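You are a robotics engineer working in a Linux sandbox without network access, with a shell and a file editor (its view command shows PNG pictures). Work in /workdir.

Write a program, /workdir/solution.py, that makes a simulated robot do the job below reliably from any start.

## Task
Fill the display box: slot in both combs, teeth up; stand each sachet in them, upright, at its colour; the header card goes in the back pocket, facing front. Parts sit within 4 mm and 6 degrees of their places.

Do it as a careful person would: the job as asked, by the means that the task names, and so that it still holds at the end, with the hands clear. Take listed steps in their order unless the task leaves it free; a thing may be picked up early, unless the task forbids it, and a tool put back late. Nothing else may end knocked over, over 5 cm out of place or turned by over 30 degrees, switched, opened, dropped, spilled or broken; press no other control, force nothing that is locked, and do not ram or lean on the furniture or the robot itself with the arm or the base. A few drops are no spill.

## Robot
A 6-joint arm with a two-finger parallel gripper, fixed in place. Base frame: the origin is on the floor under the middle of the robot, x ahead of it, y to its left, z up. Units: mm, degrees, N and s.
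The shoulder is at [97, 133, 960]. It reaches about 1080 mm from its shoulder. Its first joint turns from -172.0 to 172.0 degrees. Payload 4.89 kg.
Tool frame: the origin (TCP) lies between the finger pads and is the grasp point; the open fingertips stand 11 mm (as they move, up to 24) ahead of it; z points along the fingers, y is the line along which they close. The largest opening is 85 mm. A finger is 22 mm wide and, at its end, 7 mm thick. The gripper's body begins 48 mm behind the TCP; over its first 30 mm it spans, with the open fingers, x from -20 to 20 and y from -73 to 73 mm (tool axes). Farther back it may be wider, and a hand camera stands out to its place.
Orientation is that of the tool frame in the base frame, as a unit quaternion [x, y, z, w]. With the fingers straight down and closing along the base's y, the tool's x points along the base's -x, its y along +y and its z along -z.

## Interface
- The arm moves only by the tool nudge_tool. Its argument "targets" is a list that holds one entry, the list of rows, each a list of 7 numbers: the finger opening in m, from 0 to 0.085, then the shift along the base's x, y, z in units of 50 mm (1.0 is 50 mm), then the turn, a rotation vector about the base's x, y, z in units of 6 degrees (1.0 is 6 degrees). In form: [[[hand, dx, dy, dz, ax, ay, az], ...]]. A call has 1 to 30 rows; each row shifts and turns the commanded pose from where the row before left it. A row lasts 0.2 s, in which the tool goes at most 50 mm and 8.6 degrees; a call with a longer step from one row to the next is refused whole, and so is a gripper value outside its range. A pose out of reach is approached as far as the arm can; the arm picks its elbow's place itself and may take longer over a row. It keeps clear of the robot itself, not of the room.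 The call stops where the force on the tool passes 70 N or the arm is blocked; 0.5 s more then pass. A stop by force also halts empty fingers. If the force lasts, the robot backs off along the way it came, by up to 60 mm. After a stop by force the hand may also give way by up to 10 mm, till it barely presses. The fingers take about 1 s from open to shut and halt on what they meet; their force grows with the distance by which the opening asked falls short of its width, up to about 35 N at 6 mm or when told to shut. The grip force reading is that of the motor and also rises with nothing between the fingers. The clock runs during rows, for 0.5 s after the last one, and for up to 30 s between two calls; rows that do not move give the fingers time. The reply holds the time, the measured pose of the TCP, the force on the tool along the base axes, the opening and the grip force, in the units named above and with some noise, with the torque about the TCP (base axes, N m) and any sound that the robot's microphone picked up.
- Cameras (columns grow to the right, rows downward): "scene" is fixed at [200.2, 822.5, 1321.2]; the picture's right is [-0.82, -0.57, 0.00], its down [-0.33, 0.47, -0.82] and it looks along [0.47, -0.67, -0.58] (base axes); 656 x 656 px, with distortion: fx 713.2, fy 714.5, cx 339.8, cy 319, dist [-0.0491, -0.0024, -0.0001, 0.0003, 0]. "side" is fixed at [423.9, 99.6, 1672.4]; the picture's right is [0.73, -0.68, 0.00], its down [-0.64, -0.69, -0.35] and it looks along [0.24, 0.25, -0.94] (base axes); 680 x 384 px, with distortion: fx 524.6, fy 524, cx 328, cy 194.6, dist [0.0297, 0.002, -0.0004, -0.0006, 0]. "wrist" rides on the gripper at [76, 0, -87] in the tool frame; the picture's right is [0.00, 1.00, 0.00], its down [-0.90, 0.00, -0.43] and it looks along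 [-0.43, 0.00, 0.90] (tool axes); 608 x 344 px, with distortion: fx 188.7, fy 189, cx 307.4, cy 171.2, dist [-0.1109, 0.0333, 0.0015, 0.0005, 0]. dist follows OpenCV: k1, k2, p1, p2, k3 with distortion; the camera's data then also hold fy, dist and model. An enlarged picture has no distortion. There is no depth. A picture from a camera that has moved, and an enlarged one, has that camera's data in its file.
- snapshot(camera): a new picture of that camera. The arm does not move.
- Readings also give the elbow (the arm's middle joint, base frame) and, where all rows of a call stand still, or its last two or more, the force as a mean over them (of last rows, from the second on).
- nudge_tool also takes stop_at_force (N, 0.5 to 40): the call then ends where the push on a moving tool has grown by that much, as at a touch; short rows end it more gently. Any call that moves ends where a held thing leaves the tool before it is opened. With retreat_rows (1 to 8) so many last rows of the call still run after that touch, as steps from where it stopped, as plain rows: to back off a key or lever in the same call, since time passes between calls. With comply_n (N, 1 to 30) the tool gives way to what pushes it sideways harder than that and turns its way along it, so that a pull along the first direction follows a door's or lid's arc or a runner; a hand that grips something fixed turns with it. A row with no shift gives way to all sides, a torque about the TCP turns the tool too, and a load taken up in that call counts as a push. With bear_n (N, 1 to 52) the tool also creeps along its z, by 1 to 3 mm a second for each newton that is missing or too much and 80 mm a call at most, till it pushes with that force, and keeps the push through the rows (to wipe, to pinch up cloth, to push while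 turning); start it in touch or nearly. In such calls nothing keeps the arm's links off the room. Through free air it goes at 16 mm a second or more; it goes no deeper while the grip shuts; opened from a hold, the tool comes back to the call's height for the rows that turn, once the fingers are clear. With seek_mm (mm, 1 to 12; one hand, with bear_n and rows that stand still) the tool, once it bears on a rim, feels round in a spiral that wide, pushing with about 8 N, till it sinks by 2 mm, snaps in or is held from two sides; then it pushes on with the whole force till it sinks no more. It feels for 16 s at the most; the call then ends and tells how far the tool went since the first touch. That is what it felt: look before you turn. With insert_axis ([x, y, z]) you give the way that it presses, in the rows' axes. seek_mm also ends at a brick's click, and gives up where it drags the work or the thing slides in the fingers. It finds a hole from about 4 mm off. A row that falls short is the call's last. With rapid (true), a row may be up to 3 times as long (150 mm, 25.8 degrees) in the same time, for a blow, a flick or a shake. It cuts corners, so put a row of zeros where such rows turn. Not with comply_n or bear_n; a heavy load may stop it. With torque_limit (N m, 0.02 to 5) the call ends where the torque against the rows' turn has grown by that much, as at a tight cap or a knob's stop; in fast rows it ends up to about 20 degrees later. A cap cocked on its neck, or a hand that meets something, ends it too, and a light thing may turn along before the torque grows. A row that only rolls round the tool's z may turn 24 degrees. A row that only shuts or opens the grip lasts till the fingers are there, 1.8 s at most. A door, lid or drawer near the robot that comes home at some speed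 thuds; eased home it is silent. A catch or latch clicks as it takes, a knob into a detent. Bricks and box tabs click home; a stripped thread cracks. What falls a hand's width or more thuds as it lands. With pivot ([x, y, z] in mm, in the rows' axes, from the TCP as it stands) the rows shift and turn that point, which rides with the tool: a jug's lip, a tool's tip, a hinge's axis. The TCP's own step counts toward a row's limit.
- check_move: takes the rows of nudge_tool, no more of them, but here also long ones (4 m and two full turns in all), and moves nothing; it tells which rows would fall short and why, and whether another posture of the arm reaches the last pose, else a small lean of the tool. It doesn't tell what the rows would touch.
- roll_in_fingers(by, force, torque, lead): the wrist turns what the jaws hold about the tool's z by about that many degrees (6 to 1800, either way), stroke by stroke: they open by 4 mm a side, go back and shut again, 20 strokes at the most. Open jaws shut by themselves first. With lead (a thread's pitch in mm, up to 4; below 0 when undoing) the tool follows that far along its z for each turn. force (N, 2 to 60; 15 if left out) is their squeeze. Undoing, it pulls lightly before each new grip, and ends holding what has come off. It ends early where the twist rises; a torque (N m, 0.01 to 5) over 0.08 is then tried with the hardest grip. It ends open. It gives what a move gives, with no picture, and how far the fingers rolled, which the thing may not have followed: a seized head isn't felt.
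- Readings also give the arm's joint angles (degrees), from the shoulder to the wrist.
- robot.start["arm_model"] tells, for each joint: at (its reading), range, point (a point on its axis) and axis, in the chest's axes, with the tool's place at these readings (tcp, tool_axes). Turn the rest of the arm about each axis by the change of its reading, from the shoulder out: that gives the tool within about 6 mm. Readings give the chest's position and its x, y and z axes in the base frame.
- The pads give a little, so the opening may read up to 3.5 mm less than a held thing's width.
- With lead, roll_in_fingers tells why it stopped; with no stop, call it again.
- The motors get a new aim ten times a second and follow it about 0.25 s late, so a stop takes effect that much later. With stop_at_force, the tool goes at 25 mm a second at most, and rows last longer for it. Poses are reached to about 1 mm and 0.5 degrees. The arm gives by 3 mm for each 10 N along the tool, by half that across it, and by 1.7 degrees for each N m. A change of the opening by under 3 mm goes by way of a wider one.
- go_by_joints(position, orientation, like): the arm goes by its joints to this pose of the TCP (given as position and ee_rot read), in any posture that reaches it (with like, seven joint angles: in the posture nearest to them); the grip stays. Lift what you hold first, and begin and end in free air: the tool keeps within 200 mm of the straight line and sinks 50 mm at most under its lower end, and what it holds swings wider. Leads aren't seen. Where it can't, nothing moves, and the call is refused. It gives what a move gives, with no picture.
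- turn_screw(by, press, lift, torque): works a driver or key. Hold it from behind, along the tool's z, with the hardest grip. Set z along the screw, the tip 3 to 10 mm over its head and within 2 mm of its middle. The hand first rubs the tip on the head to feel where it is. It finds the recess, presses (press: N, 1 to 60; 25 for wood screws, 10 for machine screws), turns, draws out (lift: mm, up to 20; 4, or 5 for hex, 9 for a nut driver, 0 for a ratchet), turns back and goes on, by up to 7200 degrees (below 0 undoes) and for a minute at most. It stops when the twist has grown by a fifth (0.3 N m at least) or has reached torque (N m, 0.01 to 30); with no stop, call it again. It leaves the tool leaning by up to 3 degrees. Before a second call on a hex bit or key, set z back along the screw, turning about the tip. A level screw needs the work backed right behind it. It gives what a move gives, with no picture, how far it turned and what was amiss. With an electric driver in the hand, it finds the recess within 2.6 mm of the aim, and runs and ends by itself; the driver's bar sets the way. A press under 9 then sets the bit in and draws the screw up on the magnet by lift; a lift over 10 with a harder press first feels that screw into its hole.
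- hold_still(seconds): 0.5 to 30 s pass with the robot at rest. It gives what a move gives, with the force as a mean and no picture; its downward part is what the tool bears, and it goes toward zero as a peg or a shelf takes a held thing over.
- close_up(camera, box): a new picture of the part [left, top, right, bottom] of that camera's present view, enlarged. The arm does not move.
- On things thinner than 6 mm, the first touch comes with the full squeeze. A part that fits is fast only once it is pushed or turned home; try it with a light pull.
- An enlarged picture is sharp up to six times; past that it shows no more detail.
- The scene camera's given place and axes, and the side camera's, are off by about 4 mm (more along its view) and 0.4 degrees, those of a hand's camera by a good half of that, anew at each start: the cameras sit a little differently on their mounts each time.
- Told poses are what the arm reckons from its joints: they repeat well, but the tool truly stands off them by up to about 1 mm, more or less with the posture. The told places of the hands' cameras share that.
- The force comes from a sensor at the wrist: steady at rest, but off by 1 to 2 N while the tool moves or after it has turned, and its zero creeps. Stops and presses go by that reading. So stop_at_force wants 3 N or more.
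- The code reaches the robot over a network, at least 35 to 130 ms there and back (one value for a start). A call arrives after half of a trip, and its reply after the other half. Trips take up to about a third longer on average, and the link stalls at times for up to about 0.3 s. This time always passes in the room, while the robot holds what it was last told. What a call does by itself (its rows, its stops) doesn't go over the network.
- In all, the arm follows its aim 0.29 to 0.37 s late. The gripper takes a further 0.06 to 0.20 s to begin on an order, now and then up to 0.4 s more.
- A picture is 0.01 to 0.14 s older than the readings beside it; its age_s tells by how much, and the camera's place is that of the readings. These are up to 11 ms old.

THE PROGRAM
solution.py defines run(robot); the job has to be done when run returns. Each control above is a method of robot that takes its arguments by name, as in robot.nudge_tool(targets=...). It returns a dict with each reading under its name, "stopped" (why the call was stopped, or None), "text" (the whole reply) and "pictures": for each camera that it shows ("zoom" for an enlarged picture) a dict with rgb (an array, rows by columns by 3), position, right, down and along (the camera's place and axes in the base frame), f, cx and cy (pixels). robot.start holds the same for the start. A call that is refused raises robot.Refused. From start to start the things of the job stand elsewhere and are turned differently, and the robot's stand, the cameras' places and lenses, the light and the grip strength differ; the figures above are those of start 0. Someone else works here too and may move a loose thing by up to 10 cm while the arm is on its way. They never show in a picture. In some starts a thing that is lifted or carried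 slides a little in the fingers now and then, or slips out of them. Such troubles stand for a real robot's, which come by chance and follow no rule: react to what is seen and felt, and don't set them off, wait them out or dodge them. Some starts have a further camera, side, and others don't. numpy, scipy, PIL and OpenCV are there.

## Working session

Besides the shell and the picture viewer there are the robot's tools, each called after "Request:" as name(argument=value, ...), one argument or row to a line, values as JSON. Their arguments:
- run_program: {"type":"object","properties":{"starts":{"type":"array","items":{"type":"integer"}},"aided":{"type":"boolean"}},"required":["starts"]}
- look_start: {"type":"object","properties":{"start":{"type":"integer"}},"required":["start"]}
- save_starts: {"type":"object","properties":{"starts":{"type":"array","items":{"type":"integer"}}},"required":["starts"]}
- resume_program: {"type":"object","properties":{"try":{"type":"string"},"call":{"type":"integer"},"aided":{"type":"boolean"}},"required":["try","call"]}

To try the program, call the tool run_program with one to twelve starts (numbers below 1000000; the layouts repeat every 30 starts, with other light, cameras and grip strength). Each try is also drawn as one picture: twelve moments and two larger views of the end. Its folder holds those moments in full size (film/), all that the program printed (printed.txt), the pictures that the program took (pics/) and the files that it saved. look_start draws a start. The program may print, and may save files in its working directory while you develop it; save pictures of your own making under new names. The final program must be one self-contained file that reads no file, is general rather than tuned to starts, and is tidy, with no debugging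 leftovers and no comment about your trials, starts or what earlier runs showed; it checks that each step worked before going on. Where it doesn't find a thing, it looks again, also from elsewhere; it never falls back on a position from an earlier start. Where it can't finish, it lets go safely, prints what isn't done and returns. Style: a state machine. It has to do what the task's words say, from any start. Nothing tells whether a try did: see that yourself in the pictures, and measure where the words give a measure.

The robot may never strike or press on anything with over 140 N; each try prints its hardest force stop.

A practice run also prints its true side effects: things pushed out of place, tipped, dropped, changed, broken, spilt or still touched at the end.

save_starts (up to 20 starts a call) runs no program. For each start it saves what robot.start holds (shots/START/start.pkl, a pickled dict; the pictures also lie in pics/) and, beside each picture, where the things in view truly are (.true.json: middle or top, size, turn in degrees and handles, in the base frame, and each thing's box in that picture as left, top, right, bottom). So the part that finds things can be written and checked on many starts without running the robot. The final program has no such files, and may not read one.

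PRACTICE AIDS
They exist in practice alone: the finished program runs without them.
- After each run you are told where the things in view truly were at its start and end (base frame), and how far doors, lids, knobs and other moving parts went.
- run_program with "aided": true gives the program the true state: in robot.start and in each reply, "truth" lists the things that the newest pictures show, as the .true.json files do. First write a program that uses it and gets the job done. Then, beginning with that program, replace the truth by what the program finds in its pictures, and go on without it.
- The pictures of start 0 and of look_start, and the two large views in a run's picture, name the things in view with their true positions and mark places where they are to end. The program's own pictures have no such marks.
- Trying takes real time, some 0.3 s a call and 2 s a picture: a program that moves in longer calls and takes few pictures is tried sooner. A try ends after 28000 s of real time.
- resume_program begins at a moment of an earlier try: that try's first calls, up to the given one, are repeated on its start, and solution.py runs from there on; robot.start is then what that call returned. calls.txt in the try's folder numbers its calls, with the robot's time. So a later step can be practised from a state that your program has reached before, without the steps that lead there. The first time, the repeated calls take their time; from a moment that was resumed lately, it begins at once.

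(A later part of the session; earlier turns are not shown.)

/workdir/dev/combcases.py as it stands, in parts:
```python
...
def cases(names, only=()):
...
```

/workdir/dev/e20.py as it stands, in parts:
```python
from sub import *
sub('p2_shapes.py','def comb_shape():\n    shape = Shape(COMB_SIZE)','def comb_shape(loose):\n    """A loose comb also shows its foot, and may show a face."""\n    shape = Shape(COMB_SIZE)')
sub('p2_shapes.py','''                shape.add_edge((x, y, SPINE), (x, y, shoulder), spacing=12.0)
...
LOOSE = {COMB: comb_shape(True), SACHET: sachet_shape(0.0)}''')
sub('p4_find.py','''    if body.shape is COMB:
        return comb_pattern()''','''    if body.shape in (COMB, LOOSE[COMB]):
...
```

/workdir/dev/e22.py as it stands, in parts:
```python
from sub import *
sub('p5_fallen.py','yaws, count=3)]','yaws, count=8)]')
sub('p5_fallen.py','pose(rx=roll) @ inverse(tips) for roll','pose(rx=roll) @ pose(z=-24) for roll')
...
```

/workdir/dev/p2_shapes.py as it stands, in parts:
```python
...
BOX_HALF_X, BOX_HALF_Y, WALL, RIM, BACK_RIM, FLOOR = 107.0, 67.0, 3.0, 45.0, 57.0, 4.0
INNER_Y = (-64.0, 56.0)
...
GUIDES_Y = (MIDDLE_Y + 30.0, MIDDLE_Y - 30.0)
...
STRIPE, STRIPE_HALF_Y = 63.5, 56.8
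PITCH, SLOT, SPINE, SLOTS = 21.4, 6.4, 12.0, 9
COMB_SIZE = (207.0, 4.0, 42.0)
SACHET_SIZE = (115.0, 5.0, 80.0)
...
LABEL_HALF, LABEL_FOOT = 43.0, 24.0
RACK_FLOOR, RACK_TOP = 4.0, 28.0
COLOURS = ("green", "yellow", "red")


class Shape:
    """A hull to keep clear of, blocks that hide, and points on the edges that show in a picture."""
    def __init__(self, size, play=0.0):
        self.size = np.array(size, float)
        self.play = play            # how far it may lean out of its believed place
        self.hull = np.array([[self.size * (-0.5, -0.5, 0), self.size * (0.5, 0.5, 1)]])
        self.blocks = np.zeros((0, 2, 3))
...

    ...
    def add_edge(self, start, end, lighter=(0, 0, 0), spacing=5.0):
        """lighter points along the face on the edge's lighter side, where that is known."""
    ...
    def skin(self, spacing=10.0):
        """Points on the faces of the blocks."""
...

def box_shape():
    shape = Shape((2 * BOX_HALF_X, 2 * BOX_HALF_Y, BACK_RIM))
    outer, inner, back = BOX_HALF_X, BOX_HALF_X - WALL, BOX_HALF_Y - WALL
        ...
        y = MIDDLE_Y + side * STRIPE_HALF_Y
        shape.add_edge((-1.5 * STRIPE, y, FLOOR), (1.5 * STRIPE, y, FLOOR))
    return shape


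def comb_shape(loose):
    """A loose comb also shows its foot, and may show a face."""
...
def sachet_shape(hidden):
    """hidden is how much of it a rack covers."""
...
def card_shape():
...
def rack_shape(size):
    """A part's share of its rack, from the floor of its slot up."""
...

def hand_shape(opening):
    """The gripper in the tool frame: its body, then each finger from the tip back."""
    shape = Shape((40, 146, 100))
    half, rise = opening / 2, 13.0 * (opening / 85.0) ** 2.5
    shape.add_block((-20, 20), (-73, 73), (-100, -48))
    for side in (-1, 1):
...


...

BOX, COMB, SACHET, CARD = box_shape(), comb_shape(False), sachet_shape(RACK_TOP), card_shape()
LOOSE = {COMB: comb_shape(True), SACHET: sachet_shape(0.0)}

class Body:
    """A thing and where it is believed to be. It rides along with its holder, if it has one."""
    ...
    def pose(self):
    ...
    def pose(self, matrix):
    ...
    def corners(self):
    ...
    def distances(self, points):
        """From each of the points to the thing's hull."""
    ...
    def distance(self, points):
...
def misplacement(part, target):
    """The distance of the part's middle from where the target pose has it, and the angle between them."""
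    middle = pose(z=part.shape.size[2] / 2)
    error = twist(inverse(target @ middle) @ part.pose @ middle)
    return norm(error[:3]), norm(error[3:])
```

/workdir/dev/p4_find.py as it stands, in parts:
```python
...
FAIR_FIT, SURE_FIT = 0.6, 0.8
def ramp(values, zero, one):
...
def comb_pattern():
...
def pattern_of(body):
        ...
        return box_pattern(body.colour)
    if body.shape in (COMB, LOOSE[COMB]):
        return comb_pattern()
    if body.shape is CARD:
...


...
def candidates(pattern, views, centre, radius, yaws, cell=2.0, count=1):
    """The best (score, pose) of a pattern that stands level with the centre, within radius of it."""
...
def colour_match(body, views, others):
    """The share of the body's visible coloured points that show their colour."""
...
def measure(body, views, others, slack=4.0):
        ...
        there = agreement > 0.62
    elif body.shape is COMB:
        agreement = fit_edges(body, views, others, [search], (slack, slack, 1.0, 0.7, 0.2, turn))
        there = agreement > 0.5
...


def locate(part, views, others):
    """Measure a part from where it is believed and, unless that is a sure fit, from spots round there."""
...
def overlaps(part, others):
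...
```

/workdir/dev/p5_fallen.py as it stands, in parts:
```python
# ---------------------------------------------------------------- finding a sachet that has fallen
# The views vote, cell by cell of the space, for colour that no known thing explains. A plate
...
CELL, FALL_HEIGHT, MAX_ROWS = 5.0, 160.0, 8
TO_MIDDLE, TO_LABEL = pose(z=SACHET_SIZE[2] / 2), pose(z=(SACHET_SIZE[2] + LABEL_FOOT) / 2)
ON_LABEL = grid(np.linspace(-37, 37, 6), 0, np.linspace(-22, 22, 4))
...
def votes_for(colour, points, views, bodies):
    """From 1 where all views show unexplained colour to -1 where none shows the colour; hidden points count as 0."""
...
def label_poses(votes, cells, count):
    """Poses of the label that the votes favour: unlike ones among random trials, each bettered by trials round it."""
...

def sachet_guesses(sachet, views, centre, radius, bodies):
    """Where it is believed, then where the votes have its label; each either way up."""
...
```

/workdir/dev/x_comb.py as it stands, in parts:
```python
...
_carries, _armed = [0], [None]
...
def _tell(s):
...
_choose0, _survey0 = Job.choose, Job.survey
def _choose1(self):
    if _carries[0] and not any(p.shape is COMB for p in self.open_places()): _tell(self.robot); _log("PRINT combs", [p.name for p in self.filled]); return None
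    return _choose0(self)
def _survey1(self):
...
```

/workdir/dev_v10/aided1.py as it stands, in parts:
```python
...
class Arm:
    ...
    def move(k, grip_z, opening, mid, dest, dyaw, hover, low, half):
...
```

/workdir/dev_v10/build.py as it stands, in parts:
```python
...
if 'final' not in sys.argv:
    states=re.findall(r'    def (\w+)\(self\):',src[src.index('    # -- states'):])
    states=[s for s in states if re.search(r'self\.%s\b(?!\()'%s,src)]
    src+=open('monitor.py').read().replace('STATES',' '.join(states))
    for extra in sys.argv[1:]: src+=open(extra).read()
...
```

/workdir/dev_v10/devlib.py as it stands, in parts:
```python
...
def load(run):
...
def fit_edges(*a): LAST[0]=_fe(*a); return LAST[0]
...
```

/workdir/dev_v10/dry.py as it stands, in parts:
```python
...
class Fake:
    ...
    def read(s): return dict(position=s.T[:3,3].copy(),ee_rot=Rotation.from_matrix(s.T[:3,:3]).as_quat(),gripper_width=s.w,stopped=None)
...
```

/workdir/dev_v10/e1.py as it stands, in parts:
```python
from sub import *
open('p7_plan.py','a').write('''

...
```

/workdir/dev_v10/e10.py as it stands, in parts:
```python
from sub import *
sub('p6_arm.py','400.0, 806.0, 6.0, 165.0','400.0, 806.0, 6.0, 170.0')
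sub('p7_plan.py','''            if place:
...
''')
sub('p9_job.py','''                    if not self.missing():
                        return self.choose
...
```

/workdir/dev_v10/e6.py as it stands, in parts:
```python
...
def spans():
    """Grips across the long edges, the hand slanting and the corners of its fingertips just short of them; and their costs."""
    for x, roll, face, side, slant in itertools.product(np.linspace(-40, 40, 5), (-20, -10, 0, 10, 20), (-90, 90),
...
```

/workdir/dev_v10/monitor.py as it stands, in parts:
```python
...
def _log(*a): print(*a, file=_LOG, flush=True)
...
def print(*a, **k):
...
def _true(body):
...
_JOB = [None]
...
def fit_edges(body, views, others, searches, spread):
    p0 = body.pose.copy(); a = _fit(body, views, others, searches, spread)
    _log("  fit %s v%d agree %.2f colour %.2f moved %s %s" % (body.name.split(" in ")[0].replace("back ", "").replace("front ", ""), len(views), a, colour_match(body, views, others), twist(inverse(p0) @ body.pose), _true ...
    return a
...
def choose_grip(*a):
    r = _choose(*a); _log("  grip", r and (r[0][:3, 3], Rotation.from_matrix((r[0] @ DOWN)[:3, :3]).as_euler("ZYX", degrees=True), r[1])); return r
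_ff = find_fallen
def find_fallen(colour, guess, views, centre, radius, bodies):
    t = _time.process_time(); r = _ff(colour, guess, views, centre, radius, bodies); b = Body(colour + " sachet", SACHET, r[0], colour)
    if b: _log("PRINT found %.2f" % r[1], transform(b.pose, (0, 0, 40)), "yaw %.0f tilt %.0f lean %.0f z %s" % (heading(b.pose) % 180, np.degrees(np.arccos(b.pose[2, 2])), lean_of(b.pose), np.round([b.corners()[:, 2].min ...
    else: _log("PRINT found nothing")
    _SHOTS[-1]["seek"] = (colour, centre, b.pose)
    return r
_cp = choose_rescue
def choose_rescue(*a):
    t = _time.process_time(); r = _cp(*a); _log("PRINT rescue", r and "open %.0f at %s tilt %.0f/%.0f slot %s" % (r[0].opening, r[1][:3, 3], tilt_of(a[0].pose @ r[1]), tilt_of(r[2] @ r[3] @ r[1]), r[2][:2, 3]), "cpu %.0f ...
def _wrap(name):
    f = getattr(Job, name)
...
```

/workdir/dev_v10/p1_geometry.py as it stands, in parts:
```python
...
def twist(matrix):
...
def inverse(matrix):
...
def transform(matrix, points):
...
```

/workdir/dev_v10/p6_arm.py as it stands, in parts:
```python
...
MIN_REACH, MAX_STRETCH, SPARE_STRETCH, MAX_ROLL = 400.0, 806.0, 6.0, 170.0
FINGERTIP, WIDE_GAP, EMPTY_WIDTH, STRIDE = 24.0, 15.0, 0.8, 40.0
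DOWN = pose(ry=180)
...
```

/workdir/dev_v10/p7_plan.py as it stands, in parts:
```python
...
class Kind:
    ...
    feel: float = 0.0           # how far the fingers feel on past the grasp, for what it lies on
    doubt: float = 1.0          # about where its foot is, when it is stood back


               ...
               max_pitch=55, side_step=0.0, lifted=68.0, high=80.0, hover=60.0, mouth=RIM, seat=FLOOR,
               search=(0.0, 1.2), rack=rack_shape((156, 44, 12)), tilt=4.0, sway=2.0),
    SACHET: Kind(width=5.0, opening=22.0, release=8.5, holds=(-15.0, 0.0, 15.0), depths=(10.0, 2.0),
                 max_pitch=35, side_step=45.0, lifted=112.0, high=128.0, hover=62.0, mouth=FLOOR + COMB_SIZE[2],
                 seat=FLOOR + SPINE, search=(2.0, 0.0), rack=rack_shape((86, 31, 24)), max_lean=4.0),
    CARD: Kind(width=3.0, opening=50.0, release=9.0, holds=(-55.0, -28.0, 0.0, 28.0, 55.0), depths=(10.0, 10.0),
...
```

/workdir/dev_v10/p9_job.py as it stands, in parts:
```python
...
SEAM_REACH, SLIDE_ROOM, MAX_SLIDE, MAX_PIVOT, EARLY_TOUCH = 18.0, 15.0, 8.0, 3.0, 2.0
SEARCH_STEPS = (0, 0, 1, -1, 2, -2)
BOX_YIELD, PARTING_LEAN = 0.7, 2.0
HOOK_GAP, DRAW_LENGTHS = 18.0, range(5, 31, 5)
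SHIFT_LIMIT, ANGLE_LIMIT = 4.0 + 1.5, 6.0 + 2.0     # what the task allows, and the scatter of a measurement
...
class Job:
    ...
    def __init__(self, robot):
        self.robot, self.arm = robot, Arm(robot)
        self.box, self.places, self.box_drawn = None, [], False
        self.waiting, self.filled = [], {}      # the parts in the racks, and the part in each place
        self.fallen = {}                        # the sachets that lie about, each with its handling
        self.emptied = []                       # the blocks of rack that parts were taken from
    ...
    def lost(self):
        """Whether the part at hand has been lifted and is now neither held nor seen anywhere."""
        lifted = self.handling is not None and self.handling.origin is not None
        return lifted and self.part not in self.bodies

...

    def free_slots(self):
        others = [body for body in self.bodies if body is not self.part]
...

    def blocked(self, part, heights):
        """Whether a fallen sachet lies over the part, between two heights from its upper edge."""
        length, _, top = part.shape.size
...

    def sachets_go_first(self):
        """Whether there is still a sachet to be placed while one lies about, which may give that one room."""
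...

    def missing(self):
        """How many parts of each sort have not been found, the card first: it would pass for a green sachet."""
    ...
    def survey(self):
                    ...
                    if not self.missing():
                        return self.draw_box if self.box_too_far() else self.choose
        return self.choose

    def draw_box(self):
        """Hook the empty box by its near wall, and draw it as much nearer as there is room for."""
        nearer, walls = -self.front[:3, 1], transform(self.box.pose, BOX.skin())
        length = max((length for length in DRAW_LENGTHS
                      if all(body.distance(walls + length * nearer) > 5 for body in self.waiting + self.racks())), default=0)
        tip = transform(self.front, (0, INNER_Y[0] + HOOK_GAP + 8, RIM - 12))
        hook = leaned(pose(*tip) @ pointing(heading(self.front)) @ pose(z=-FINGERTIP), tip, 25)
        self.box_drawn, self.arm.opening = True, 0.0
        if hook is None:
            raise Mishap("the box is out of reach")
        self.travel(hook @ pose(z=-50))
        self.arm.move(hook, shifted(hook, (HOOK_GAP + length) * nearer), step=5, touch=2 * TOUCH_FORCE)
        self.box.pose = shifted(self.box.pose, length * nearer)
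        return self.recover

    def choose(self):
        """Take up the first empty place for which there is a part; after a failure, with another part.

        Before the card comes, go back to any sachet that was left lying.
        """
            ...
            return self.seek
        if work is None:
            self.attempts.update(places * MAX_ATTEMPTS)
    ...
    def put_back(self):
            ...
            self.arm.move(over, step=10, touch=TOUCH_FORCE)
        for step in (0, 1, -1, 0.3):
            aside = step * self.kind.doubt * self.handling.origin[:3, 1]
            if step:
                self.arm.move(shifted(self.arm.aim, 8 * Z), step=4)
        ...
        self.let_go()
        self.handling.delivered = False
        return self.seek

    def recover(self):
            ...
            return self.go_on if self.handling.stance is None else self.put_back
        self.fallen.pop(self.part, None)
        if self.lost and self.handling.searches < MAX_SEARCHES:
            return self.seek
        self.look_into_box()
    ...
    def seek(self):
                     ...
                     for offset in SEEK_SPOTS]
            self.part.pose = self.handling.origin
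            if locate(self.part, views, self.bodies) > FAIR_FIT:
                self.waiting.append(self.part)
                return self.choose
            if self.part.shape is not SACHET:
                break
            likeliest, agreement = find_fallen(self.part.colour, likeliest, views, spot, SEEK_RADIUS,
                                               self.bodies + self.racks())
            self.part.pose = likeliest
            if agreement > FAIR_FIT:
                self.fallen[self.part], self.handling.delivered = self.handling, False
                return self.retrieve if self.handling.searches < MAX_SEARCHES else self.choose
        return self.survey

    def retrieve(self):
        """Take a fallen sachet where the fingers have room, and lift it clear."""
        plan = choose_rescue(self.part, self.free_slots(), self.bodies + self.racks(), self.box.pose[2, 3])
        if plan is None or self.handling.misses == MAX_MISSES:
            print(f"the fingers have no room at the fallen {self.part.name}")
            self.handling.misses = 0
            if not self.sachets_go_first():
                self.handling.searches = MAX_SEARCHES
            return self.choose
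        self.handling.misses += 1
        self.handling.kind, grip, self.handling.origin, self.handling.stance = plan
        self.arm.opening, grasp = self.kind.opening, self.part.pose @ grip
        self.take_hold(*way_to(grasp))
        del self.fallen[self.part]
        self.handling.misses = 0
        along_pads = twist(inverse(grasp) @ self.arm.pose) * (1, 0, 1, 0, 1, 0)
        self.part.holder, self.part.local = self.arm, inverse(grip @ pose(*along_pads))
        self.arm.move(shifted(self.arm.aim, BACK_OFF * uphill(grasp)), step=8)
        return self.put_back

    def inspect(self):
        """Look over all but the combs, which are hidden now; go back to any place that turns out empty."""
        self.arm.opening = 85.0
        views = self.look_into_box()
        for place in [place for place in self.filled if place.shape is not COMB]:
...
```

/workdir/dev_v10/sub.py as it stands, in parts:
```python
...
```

```bash
cd /workdir/dev; cat > p5_fallen_tail.txt <<'E'
def sachet_guesses(sachet, views, centre, radius, bodies):
    """Poses for each label that the votes favour, either way up."""
    steps, heights = np.arange(-radius, radius, CELL), np.arange(0, FALL_HEIGHT, CELL)
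    cells = grid(steps, steps, heights) + centre
    votes = votes_for(sachet.colour, cells, views, bodies).reshape(len(steps), len(steps), len(heights))
    for label in label_poses(votes, cells, GUESSES):
        yield [label @ pose(ry=turn) @ inverse(TO_LABEL) for turn in (0, 180)]


def comb_guesses(comb, views, centre, radius, bodies):
    """Poses for each row of teeth that is not the other comb's, rolled about the row from one face to the other."""
    rows = [row for height in np.arange(-40, 50, 4) for row in
            candidates(comb_pattern(), views, centre + height * Z, radius, np.arange(0, 180, 2.5), count=8)]
    taken = [body.pose for body in bodies if body.shape is COMB]
    for _, matrix in sorted(rows, key=lambda row: -row[0]):
        if all(norm(transform(inverse(other), matrix[:3, 3]) * (0.1, 1, 0.5)) > 6 for other in taken):
            taken.append(matrix)
            yield [matrix @ pose(z=COMB_SIZE[2], rx=roll) @ pose(z=-24) for roll in np.arange(-90, 91, 30)]


def fit_fallen(part, guess, views, bodies):
    """The part fitted from a guess, and how well it fits; zero if it is one that is known."""
    loose = Body(part.name, LOOSE[part.shape], guess, part.colour)
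    agreement = fit_edges(loose, views, bodies, FALL_SEARCHES[part.shape], (8, 8, 8, 8, 8, 8))
    if part.shape is COMB:
        agreement /= CLEAR_EDGES
    else:
        agreement *= ramp(colour_match(loose, views, bodies), 0.0, 0.7) * min(1.0, 1.1 + 0.3 * loose.pose[2, 2])
    inner = transform(loose.pose, part.shape.size * grid((-0.3, 0, 0.3), 0, (0.1, 0.9)))
    known = any(np.median(body.distances(inner)) < 3 for body in bodies if body.shape is part.shape)
    return loose, 0.0 if known else agreement + 0.1 * (max(misplacement(loose, part.pose)) < 8)


def find_fallen(part, views, centre, radius, bodies):
    """The likeliest pose of a part, as believed or within radius of the centre on the table, and how well it fits."""
    guesses = (comb_guesses if part.shape is COMB else sachet_guesses)(part, views, centre, radius, bodies)
    fitted = {part: 0.0}
    for group in itertools.chain([[part.pose]], itertools.islice(guesses, GUESSES)):
        fits = [fit_fallen(part, guess, views, bodies) for guess in group]
        fitted.update((loose, agreement) for loose, agreement in fits if loose.corners()[:, 2].min() > centre[2] - 8)
        if max(fitted.values()) > SURE_FIT + 0.05:
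            break
    best = max(fitted, key=fitted.get)
    return best.pose, fitted[best]
E
cat > e23.py <<'E'
from sub import *
s=open('p5_fallen.py').read(); s=s[:s.index('def sachet_guesses(')]+open('p5_fallen_tail.txt').read(); open('p5_fallen.py','w').write(s)
between('p5_fallen.py','# ---------------------------------------------------------------- finding a sachet','TO_MIDDLE, TO_LABEL','''# ---------------------------------------------------------------- finding a part that has fallen
# For a sachet, the views vote, cell by cell of the space, for colour that no known thing explains, and a plate
# of the label's size is fitted to the votes. A comb shows as a row of teeth. Either is then fitted to its edges.

CELL, FALL_HEIGHT, GUESSES = 5.0, 160.0, 6
CLEAR_EDGES = 0.85          # the share of a comb's fine edges that a picture can show
FALL_SEARCHES = {SACHET: [(6, 5, 6, 0, 5, 0), (0, 6, 3, 8, 0, 5), (3, 2, 3, 3, 3, 2)],
                 COMB: [(11, 4, 22, 0, 0, 1), (0, 8, 4, 16, 0, 0), (25, 0, 0, 0, 0, 0), (2, 2, 2, 4, 2, 1)]}
''')
sub('p5_fallen.py','TO_MIDDLE, TO_LABEL = pose(z=SACHET_SIZE[2] / 2), pose(z=(SACHET_SIZE[2] + LABEL_FOOT) / 2)','TO_LABEL = pose(z=(SACHET_SIZE[2] + LABEL_FOOT) / 2)')
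sub('p4_find.py','    if body.shape in (COMB, LOOSE[COMB]):\n','    if body.shape is COMB:\n')
sub('p2_shapes.py','''        self.play = play            # how far it may lean out of its believed place
''','''        self.middle = pose(z=self.size[2] / 2)
        self.play = play            # how far it may lean out of its believed place
''')
sub('p2_shapes.py','''    middle = pose(z=part.shape.size[2] / 2)
    error = twist(inverse(target @ middle) @ part.pose @ middle)''','''    error = twist(inverse(target @ part.shape.middle) @ part.pose @ part.shape.middle)''')
sub('p2_shapes.py','''def hand_shape(opening):
    """The gripper in the tool frame: its body, then each finger from the tip back."""
    shape = Shape((40, 146, 100))
    half, rise = opening / 2, 13.0 * (opening / 85.0) ** 2.5
''','''def fingertip(opening):
    """How far the fingers reach ahead of the tool's origin."""
    return FINGERTIP - 13.0 * (opening / 85.0) ** 2.5


def hand_shape(opening):
    """The gripper in the tool frame: its body, then each finger from the tip back."""
    shape = Shape((40, 146, 100))
    half, rise = opening / 2, FINGERTIP - fingertip(opening)
''')
sub('p2_shapes.py','RACK_FLOOR, RACK_TOP = 4.0, 28.0\n','RACK_FLOOR, RACK_TOP = 4.0, 28.0\nFINGERTIP = 24.0\n')
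sub('p6_arm.py','FINGERTIP, WIDE_GAP, EMPTY_WIDTH, STRIDE = 24.0, 15.0, 0.8, 40.0','WIDE_GAP, EMPTY_WIDTH, STRIDE = 15.0, 0.8, 40.0')
E
python3 e23.py; rm p5_fallen_tail.txt
cat > p8_rescue.py <<'E'
# ---------------------------------------------------------------- taking up a part that has fallen
# One that stands or leans is pinched by its faces. A comb then goes straight to its place if that grip
# allows it; else the part is stood upright in an empty slot of a rack.
# One that lies flat is first spanned by its long edges and stood in such a slot on its end.

BACK_OFF, MAX_TILT, TIP_GAP, LYING, MAX_SLOPE, SPAN_ROOM = 45.0, 58.0, 3.0, 45.0, 0.12, 8.0
PINCH_OPENINGS = (22.0, 15.0, 10.0)
UPRIGHT = [pose(rz=turn) for turn in (0, 180)]


def on_end(shape):
    return [turn @ pose(z=shape.size[0] / 2, ry=end) @ inverse(shape.middle) for turn in UPRIGHT for end in (-90, 90)]


def pinches(shape):
    """Grips on the faces, near the upper edge, that have the pads on the part and the palm off it; and their costs."""
    half_x, _, top = shape.size / (2, 2, 1)
    spots = [(x, top) for x in np.linspace(12 - half_x, half_x - 12, 7)]
    spots += itertools.product((-half_x, half_x), np.arange(45, top, 12))
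    pads, palm = grid((-10, 0, 10), 0, (16, 22)), grid((-10, 0, 10), 0, (-18, -30))
    for (x, z), pitch, side, shallow in itertools.product(spots, np.arange(-45, 46, 15), (0, 180), (0, 1)):
        grip = pose(x, 0, z) @ pointing(side, pitch) @ pose(z=2 - 12 * shallow)
        on = [np.all(np.abs(transform(inverse(shape.middle) @ grip, points)) <= shape.size / 2, axis=1).mean()
              for points in (pads, palm)]
        if on[0] > 0.8 and on[1] == 0:
            yield grip, abs(pitch) / 30 + abs(x) / 40 + 2 * shallow


def spans(shape, opening):
    """Grips across the long edges, the hand slanting and the corners of its fingertips just short of them; and their costs."""
    half_x, _, half_z = shape.size / 2
    for x, roll, face, side, slant in itertools.product(np.linspace(17 - half_x, half_x - 17, 7), (-20, -10, 0, 10, 20),
                                                        (-90, 90), (0, 180), (-45, -35, 35, 45)):
        square = shape.middle @ pose(x, rx=roll + face) @ pose(rz=side)
        depth = half_z * np.sin(np.radians(abs(roll))) - TIP_GAP
        grip = square @ pose(z=depth, ry=slant) @ pose(11 * np.sign(slant), 0, -fingertip(opening))
        yield grip, 8 + abs(roll) / 5 + abs(half_x - 45 - x * np.sign(grip[0, 2])) / 40


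@cache
def hand_points(kind):
    return np.r_[WRIST_SKIN, hand_shape(kind.opening).skin(7.0), hand_shape(kind.width - 2).skin(7.0)]


def way_to(grasp):
    """The tool poses on the way to a fallen part."""
    back = grasp @ pose(z=-BACK_OFF)
    return shifted(back, BACK_OFF * Z), back, grasp @ pose(z=-BACK_OFF / 2), grasp


def choose_rescue(part, place, slots, bodies, table):
    """The best kind of hold and grip for a fallen part, with its turn in the place, or a slot and stance; or None."""
    def room(tools, kind):
        grasp, hand = tools[-1], hand_points(kind)
        reached = [*tools, shifted(grasp, 2 * BACK_OFF * Z)]
        if tilt_of(grasp) > MAX_TILT or any(leaned(tool, tool[:3, 3], 0) is None for tool in reached):
            return 0.0
        return min(clearance(tools, hand, others), transform(grasp, hand)[:, 2].min() - table)

    def takings(matrix, kind, grips):
        for grip, cost in grips:
            gap = room(way_to(matrix @ grip), kind)
            if gap > 0:
                yield cost + tilt_of(matrix @ grip) / 15 + 40 / kind.opening - min(gap, 5.0), kind, grip

    shape, usual = part.shape, KINDS[part.shape]
    pinched, span = [replace(usual, opening=opening) for opening in PINCH_OPENINGS], min(85.0, shape.size[2] + SPAN_ROOM)
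    spanned = replace(usual, width=shape.size[2], opening=span, release=span, feel=10.0)
    others, by_faces = [body for body in bodies if body is not part], list(pinches(shape))
    options = [option for kind in pinched for option in takings(part.pose, kind, by_faces)]
    if lean_of(part.pose) > LYING:
        level = [(grip, cost) for grip, cost in spans(shape, span) if abs((part.pose @ grip)[2, 1]) < MAX_SLOPE]
        options += takings(part.pose, spanned, level)
    options.sort(key=lambda option: option[0])
    for (_, kind, grip), turn, slot in itertools.product(options if shape is COMB else [], (0, 180), slots[:1]):
        if kind is not spanned and abs(grip[0, 3]) < max(kind.holds) + 10 and placing(place @ pose(rz=turn), grip, shape):
            return kind, grip, turn, slot, None
    for _, kind, grip in options:
        stands = [(room([slot @ stance @ grip], kind), slot, stance)
                  for slot, stance in itertools.product(slots, on_end(shape) if kind is spanned else UPRIGHT)]
        for gap, slot, stance in sorted(stands, key=lambda stand: -stand[0]):
            if gap > 2.0 and (kind is not spanned or any(takings(slot @ stance, pinched[1], by_faces))):
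                return kind, grip, 0, slot, stance
    return None
E
cat > t67.py <<'E'
from combcases import *
import pickle
out={}
for run,V,B,T,part,centre in cases(sys.argv[1],sys.argv[2:]):
    t=time.time(); m,a=find_fallen(part,V,centre,160,B); A=load(run)
    slot=[b[2] for s in A if s['tag'].startswith('lift') for b in s['bodies'] if b[3]=='arm']
    st=[s for s in A if s['tag'].startswith('approach')]
    slots=[b[2] for b in st[0]['bodies'] if b[0]=='comb']
    out[run]=(m,[(b.name,b.colour,b.pose,b.h) for b in B],slots)
    print(run,'agree %.2f'%a,'err',(transform(m,(0,0,21))-T['centre'])@B[0].pose[:3,:3],'yaw %.1f'%wrapped(heading(m)-T['yaw'],180),'tilt %.0f/%d'%(np.degrees(np.arccos(m[2,2])),T['tilt']),'t %.0f'%(time.time()-t),flush=True)
pickle.dump(out,open('/tmp/comb_%s_%s.pkl'%(sys.argv[1],sys.argv[2]),'wb'))
E
(python3 t67.py 041 0 2 3 4 5 6 > /tmp/a.txt &  python3 t67.py 041 7 9 10 11 12 13 > /tmp/b.txt; wait); cat /tmp/a.txt /tmp/b.txt
cat > t68.py <<'E'
from devlib import *
C={}
for f in glob.glob('/tmp/comb_*.pkl'): C.update(pickle.load(open(f,'rb')))
for run,(m,bs,slots) in sorted(C.items()):
  for push in (0,25):
    B=[Body(n,{'display box':BOX,'comb':COMB,'header card':CARD}.get(n,SACHET),p.copy(),c) for n,c,p,h in bs]
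    box=B[0]
    for b,(n,c,p,h) in zip(B,bs):
        if h=='box' or b is box: b.pose=shifted(p,push*box.pose[:3,1])
    racks=[Body('rack',KINDS[COMB].rack,s) for s in slots]+[Body('rack',KINDS[b.shape].rack,upright(b)) for b in B if b.shape in (SACHET,CARD)]
    free=[s for s in slots if not overlaps(Body('c',COMB,s),B)]
    y=GUIDES_Y[1] if any(h=='box' for *_,h in bs) else GUIDES_Y[0]
    t=time.time(); part=Body('comb',COMB,m); r=choose_rescue(part,box.pose@pose(0,y,FLOOR),free,B+racks,box.pose[2,3])
    print(run,push,len(free),r and 'open %.0f at %s tilt %.0f %s'%(r[0].opening,r[1][:3,3].round(),tilt_of(m@r[1]),'direct' if r[4] is None else 'rack tilt %.0f'%tilt_of(r[3]@r[4]@r[1])),'t %.1f'%(time.time()-t))
    if r: break
E
python3 t68.py
```

```text
041_start0 agree 0.65 err [1.07 1.54 0.5 ] yaw 0.2 tilt 111/58 t 14
041_start2 agree 0.91 err [ 1.69 -0.97  1.04] yaw -0.0 tilt 0/0 t 6
041_start3 agree 0.73 err [-0.12 -0.34  1.31] yaw -0.3 tilt 68/63 t 14
041_start4 agree 0.97 err [ 0.82 -0.44  0.28] yaw 0.3 tilt 90/90 t 4
041_start5 agree 0.90 err [-0.39 -0.43  0.26] yaw 0.1 tilt 0/0 t 4
041_start6 agree 0.63 err [-20.56  22.82   1.42] yaw 0.0 tilt 8/63 t 15
041_start7 agree 0.89 err [0.38 0.61 0.81] yaw 0.3 tilt 0/0 t 4
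041_start9 agree 0.87 err [0.89 0.47 1.05] yaw 0.5 tilt 1/0 t 4
041_start10 agree 0.93 err [0.79 0.05 1.18] yaw -0.1 tilt 92/90 t 4
041_start11 agree 0.95 err [-22.56  -0.16   0.97] yaw -0.3 tilt 89/90 t 6
041_start12 agree 0.98 err [0.31 0.65 0.53] yaw 0.0 tilt 0/0 t 4
041_start13 agree 0.92 err [ 0.12  0.08 -0.69] yaw -0.1 tilt 0/0 t 4
041_start0 0 2 None t 1.4
041_start0 25 2 None t 1.4
041_start10 0 2 None t 1.4
041_start10 25 2 None t 1.4
041_start11 0 2 open 50 at [-55.  26.  21.] tilt 35 rack tilt 55 t 0.9
041_start12 0 2 open 22 at [ 0.  0. 40.] tilt 0 direct t 10.4
041_start13 0 1 open 22 at [92.  0. 40.] tilt 0 rack tilt 0 t 8.4
041_start2 0 2 None t 10.9
041_start2 25 2 open 15 at [ 0.  0. 40.] tilt 0 direct t 11.0
041_start3 0 1 None t 1.3
041_start3 25 1 None t 1.3
041_start4 0 2 open 50 at [55. 26. 21.] tilt 35 rack tilt 54 t 0.7
041_start5 0 1 open 10 at [-1.  0. 40.] tilt 15 direct t 8.9
041_start6 0 1 None t 10.7
041_start6 25 1 None t 11.0
041_start7 0 2 None t 11.1
041_start7 25 2 open 22 at [-0.  0. 52.] tilt 0 direct t 11.1
041_start9 0 2 None t 10.8
041_start9 25 2 None t 10.6
```

```bash
cd /workdir/dev; cat > e24.py <<'E'
from sub import *
sub('p5_fallen.py','(25, 0, 0, 0, 0, 0), (2, 2, 2, 4, 2, 1)]}','(2, 2, 2, 4, 2, 1), (25, 0, 0, 0, 0, 0)]}')
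sub('p5_fallen.py','np.median(body.distances(inner)) < 3','np.median(body.distances(inner)) < 5')
# hollow box
sub('p2_shapes.py','def box_shape():\n','def box_shape(hollow):\n    """Unless it is hollow, its hull takes in the space between its walls."""\n')
sub('p2_shapes.py','''        shape.add_edge((-1.5 * STRIPE, y, FLOOR), (1.5 * STRIPE, y, FLOOR))
    return shape''','''        shape.add_edge((-1.5 * STRIPE, y, FLOOR), (1.5 * STRIPE, y, FLOOR))
    if hollow:
        shape.hull = np.r_[shape.blocks, [[(-outer, -BOX_HALF_Y, 0), (outer, back, FLOOR)]]]
    return shape''')
sub('p2_shapes.py','BOX, COMB, SACHET, CARD = box_shape(), comb_shape(False), sachet_shape(RACK_TOP), card_shape()\n','BOX, COMB, SACHET, CARD = box_shape(False), comb_shape(False), sachet_shape(RACK_TOP), card_shape()\nHOLLOW_BOX = box_shape(True)\n')
sub('p7_plan.py','''    doubt: float = 1.0          # about where its foot is, when it is stood back
''','''    probe: float = 1.0          # the step aside as it feels for the slot of a rack after a fall
''')
sub('p7_plan.py','tilt=4.0, sway=2.0),','tilt=4.0, sway=2.0, probe=0.8),')
sub('p7_plan.py','rack=rack_shape((86, 31, 24)), max_lean=4.0),','rack=rack_shape((86, 31, 24)), max_lean=4.0, probe=3.0),')
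f='p9_job.py'
sub(f,'SEARCH_STEPS = (0, 0, 1, -1, 2, -2)\n','SEARCH_STEPS, PROBE_STEPS = (0, 0, 1, -1, 2, -2), (0, 1, -1, 2, -2, 3, -3, 0.3)\n')
sub(f,'HOOK_GAP, DRAW_LENGTHS = 18.0, range(5, 31, 5)','HOOK_GAP, DRAW_LENGTHS, PUSH_LENGTHS = 18.0, range(5, 31, 5), (15, 25)')
sub(f,'self.box, self.places, self.box_drawn = None, [], False','self.box, self.places, self.box_moved = None, [], False')
sub(f,'# the sachets that lie about, each','# the parts that lie about, each')
between(f,'    def free_slots(self):','    def blocked(','''    def rescue_plan(self, push=0.0):
        """How to take up the fallen part at hand, were the box pushed back by so much; or None."""
        shape, believed = self.part.shape, self.box.pose
        self.box.pose = believed @ pose(y=push)
        others = [body for body in self.bodies[1:] if body is not self.part]
        slots = [rack.pose for rack in self.emptied
                 if rack.shape is KINDS[shape].rack and not overlaps(Body("part", shape, rack.pose), others)]
        others += [Body("box", HOLLOW_BOX if shape is COMB else BOX, self.box.pose), *self.racks()]
        plan = choose_rescue(self.part, self.box.pose @ self.place.local, slots, others, believed[2, 3])
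        self.box.pose = believed
        return plan

''')
sub(f,'Whether a fallen sachet lies over the part','Whether a fallen thing lies over the part')
between(f,'    def sachets_go_first(self):','    def missing(self):','''    def others_go_first(self, fallen):
        """Whether a part of the fallen one's shape is still to be placed, which may give that one room."""
        work = self.next_place()
        return work is not None and work[0].shape is fallen.shape

    def in_reach(self, shift):
        """Whether the combs and the card that wait could be placed, were the box so much farther off."""
        farther = shifted(self.box.pose, shift * self.front[:3, 1])
        options = [[choose_grip(part, farther @ place.local, []) for part in self.waiting if place.suits(part)]
                   for place in self.empty_places() if place.shape is not SACHET]
        return all(any(grips) for grips in options if grips)

    def box_has_room(self, shift):
        """Whether the box could stand so much farther off."""
        walls = transform(self.box.pose, BOX.skin()) + shift * self.front[:3, 1]
        return all(body.distance(walls) > 5 for body in self.waiting + self.racks())

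''')
sub(f,'return self.draw_box if self.box_too_far() else self.choose','return self.choose if self.filled or self.box_moved or self.in_reach(5) else self.draw_box')
between(f,'    def draw_box(self):','    def choose(self):','''    def draw_box(self):
        """Hook the empty box by its near wall, and draw it as much nearer as there is room for."""
        length = max((length for length in DRAW_LENGTHS if self.box_has_room(-length)), default=0)
        self.shove_box(transform(self.front, (0, INNER_Y[0] + HOOK_GAP + 8, RIM - 12)), 0, -self.front[:3, 1], length)
        return self.recover

    def push_box(self):
        """Push the box back by its tall wall, if that gives the fingers room at the fallen part."""
        self.box_moved = True
        for length in PUSH_LENGTHS:
            if self.box_has_room(length) and self.in_reach(length) and self.rescue_plan(length):
                tip = transform(self.box.pose, (0, BOX_HALF_Y - WALL - HOOK_GAP - 11, RIM + 4))
                self.shove_box(tip, 90, self.box.pose[:3, 1], length)
                return self.recover
        return self.retrieve

''')
sub(f,'''    # -- states
''','''    def shove_box(self, tip, turn, way, length):
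        """Bring the shut fingertips to a point just short of a wall of the box, and move the box by that wall."""
        hook = leaned(pose(*tip) @ pointing(heading(self.front) + turn) @ pose(z=-FINGERTIP), tip, 25)
        self.box_moved, self.arm.opening = True, 0.0
        if hook is None:
            raise Mishap("the box is out of reach")
        self.travel(hook @ pose(z=-50))
        self.arm.move(hook, shifted(hook, (HOOK_GAP + length) * way), step=5, touch=2 * TOUCH_FORCE)
        self.box.pose = shifted(self.box.pose, length * way)

    # -- states
''')
between(f,'        Before the card comes, go back','        if work is None:','''        Before the next step begins, go back to any part that was left lying.
        """
        work, places, self.handling = self.next_place(), self.open_places(), None
        for part, handling in self.fallen.items():
            if handling.searches < MAX_SEARCHES and not self.others_go_first(part):
                self.part, self.handling = part, handling
                self.place = next(place for place in self.empty_places() if place.suits(part))
                return self.seek
''')
between(f,'        for step in (0, 1, -1, 0.3):','            if step:','''        for step in (0, 1, -1, 0.3) if self.handling.stance is None else self.kind.probe * np.array(PROBE_STEPS):
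            aside = step * self.handling.origin[:3, 1]
''')
sub(f,'''        self.handling.delivered = False
        return self.seek
''','''        self.fallen[self.part], self.handling.delivered = self.handling, False
        return self.seek
''')
sub(f,'''        """Whether the part at hand has been lifted and is now neither held nor seen anywhere."""
        lifted = self.handling is not None and self.handling.origin is not None
        return lifted and self.part not in self.bodies''','''        """Whether the part at hand has been lifted and is now neither held nor in a rack or a place."""
        lifted = self.handling is not None and self.handling.origin is not None
        return lifted and (self.part in self.fallen or self.part not in self.bodies)''')
sub(f,'        self.fallen.pop(self.part, None)\n        if self.lost','        if self.lost')
sub(f,'''            self.part.pose = self.handling.origin
            if locate(''','''            self.fallen.pop(self.part, None)
            self.part.pose = self.handling.origin
            if locate(''')
between(f,'            if self.part.shape is not SACHET:\n                break','            if agreement > FAIR_FIT:','''            self.part.pose = likeliest
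            if self.part.shape is CARD:
                break
            likeliest, agreement = find_fallen(self.part, views, spot, SEEK_RADIUS, self.bodies + self.racks())
            self.part.pose = likeliest
''')
between(f,'    def retrieve(self):','    def inspect(self):','''    def retrieve(self):
        """Take a fallen part where the fingers have room, and lift it clear."""
        handling, plan = self.handling, self.rescue_plan()
        if plan is None or handling.misses == MAX_MISSES:
            print(f"the fingers have no room at the fallen {self.part.name}")
            handling.misses = 0
            if self.others_go_first(self.part):
                return self.choose
            if self.part.shape is COMB and not self.box_moved:
                return self.push_box
            handling.searches = MAX_SEARCHES
            return self.choose
        handling.misses += 1
        handling.kind, handling.grip, handling.turn, handling.origin, handling.stance = plan
        self.arm.opening, grasp = self.kind.opening, self.part.pose @ handling.grip
        self.take_hold(*way_to(grasp))
        del self.fallen[self.part]
        along_pads = twist(inverse(grasp) @ self.arm.pose) * (1, 0, 1, 0, 1, 0)
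        self.part.holder, self.part.local = self.arm, inverse(handling.grip @ pose(*along_pads))
        handling.grasped, handling.misses = self.part.local, 0
        self.arm.move(shifted(self.arm.aim, BACK_OFF * uphill(grasp)), step=8)
        return self.carry if handling.stance is None else self.put_back

''')
sub('p8_rescue.py','''    others, by_faces = [body for body in bodies if body is not part], list(pinches(shape))''','''    by_faces = list(pinches(shape))''')
sub('p8_rescue.py','def choose_rescue(part, place, slots, bodies, table):','def choose_rescue(part, place, slots, others, table):')
# monitor
between('monitor.py','_ff = find_fallen','def _wrap(name):','''_ff = find_fallen
def find_fallen(part, views, centre, radius, bodies):
    t = _time.process_time(); r = _ff(part, views, centre, radius, bodies); b = Body(part.name, part.shape, r[0], part.colour)
    _log("PRINT found %.2f" % r[1], transform(inverse(_JOB[0].box.pose) @ b.pose @ b.shape.middle, (0, 0, 0)), "yaw %.0f tilt %.0f lean %.0f z %s" % (heading(b.pose) % 180, np.degrees(np.arccos(b.pose[2, 2])), lean_of(b.pose), np.round([b.corners()[:, 2].min(), b.corners()[:, 2].max()])), _true(b), "cpu %.0f" % (_time.process_time() - t))
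    _SHOTS[-1]["seek"] = (part.colour, centre, b.pose)
    return r
_cp = choose_rescue
def choose_rescue(*a):
    t = _time.process_time(); r = _cp(*a); _log("PRINT rescue", r and "open %.0f at %s tilt %.0f %s" % (r[0].opening, r[1][:3, 3], tilt_of(a[0].pose @ r[1]), "direct" if r[4] is None else "rack tilt %.0f" % tilt_of(r[3] @ r[4] @ r[1])), "cpu %.0f" % (_time.process_time() - t)); return r
''')
sub('monitor.py','a, colour_match(body, views, others), twist','a, colour_match(body, views, others) if body.shape is not LOOSE[COMB] else 0, twist')
sub('x_comb.py','''    if _carries[0] and not any(p.shape is COMB for p in self.open_places()): _tell(self.robot); _log("PRINT combs", [p.name for p in self.filled]); return None
    return _choose0(self)''','''    r = _choose0(self)
    if _carries[0] and (r == self.inspect or self.part.shape is not COMB): _tell(self.robot); _log("PRINT combs", [p.name for p in self.filled]); return None
    return r''')
sub('t68.py',"free,B+racks,","free,[Body('b',HOLLOW_BOX,box.pose)]+B[1:]+racks,")
E
python3 e24.py; (python3 t67.py 041 0 2 3 4 5 6 > /tmp/a.txt &  python3 t67.py 041 7 9 10 11 12 13 > /tmp/b.txt; wait); cat /tmp/a.txt /tmp/b.txt | cut -c1-80; python3 t68.py | grep -E "start(9|11|4|7) "; python3 build.py x_comb.py
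```

```text
041_start0 agree 0.65 err [1.07 1.54 0.5 ] yaw 0.2 tilt 111/58 t 14
041_start2 agree 0.91 err [ 1.69 -0.97  1.04] yaw -0.0 tilt 0/0 t 6
041_start3 agree 0.73 err [-0.12 -0.34  1.31] yaw -0.3 tilt 68/63 t 14
041_start4 agree 0.97 err [ 0.82 -0.44  0.28] yaw 0.3 tilt 90/90 t 4
041_start5 agree 0.90 err [-0.39 -0.43  0.26] yaw 0.1 tilt 0/0 t 4
041_start6 agree 0.54 err [ 0.48 -1.44  1.61] yaw 0.0 tilt 62/63 t 15
041_start7 agree 0.89 err [0.38 0.61 0.81] yaw 0.3 tilt 0/0 t 4
041_start9 agree 0.87 err [0.89 0.47 1.05] yaw 0.5 tilt 1/0 t 4
041_start10 agree 0.93 err [0.79 0.05 1.18] yaw -0.1 tilt 92/90 t 4
041_start11 agree 0.95 err [-22.56  -0.16   0.97] yaw -0.3 tilt 89/90 t 6
041_start12 agree 0.98 err [0.31 0.65 0.53] yaw 0.0 tilt 0/0 t 4
041_start13 agree 0.92 err [ 0.12  0.08 -0.69] yaw -0.1 tilt 0/0 t 4
041_start11 0 2 open 50 at [-55.  26.  21.] tilt 35 rack tilt 55 t 1.0
041_start4 0 2 open 50 at [-55.  26.  21.] tilt 35 rack tilt 56 t 0.8
041_start7 0 2 None t 11.4
041_start7 25 2 open 22 at [-0.  0. 52.] tilt 0 direct t 11.7
041_start9 0 2 open 15 at [ 0.  0. 40.] tilt 1 direct t 12.3
2018 lines
```

```bash
cd /workdir/dev; cat > e25.py <<'E'
from sub import *
sub('p5_fallen.py','(2, 2, 2, 4, 2, 1), (25, 0, 0, 0, 0, 0)]}','(2, 2, 2, 4, 2, 1)]}')
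between('p5_fallen.py','def fit_fallen(','    else:\n        agreement *= ramp','''def fit_fallen(part, guess, views, bodies):
    """The part fitted from a guess, and how well it fits; zero if it is one that is known."""
    def fit(matrix, searches):
        body = Body(part.name, LOOSE[part.shape], matrix, part.colour)
        return body, fit_edges(body, views, bodies, searches, (8, 8, 8, 8, 8, 8))

    loose, agreement = fit(guess, FALL_SEARCHES[part.shape])
    if part.shape is COMB:
        by_teeth = [fit(loose.pose @ pose(teeth * PITCH), []) for teeth in (-1, 0, 1) if agreement > 0.4]
        loose, agreement = max(by_teeth, key=lambda option: option[1], default=(loose, agreement))
        agreement /= CLEAR_EDGES
''')
E
python3 e25.py; (python3 t67.py 041 0 2 3 4 5 6 > /tmp/a.txt &  python3 t67.py 041 7 9 10 11 12 13 > /tmp/b.txt; wait); cat /tmp/a.txt /tmp/b.txt | cut -c1-80; python3 build.py x_comb.py
```

```text
041_start0 agree 0.65 err [1.07 1.49 0.38] yaw 0.1 tilt 112/58 t 28
041_start2 agree 0.91 err [ 1.7  -0.97  1.01] yaw -0.0 tilt 0/0 t 8
041_start3 agree 0.71 err [-0.12 -0.25  1.28] yaw -0.3 tilt 67/63 t 20
041_start4 agree 0.97 err [ 0.82 -0.44  0.27] yaw 0.3 tilt 90/90 t 4
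041_start5 agree 0.90 err [-0.39 -0.43  0.25] yaw 0.1 tilt 0/0 t 5
041_start6 agree 0.42 err [ 0.47 -1.52  1.55] yaw 0.0 tilt 62/63 t 14
041_start7 agree 0.89 err [0.37 0.61 0.8 ] yaw 0.3 tilt 0/0 t 7
041_start9 agree 0.88 err [0.88 0.47 1.02] yaw 0.5 tilt 1/0 t 7
041_start10 agree 0.94 err [0.79 0.05 1.18] yaw -0.1 tilt 92/90 t 6
041_start11 agree 1.02 err [-1.19  0.47  0.88] yaw -0.3 tilt 89/90 t 10
041_start12 agree 0.98 err [0.3  0.65 0.52] yaw 0.0 tilt 0/0 t 8
041_start13 agree 0.92 err [ 0.12  0.08 -0.71] yaw -0.1 tilt 0/0 t 7
2023 lines
```

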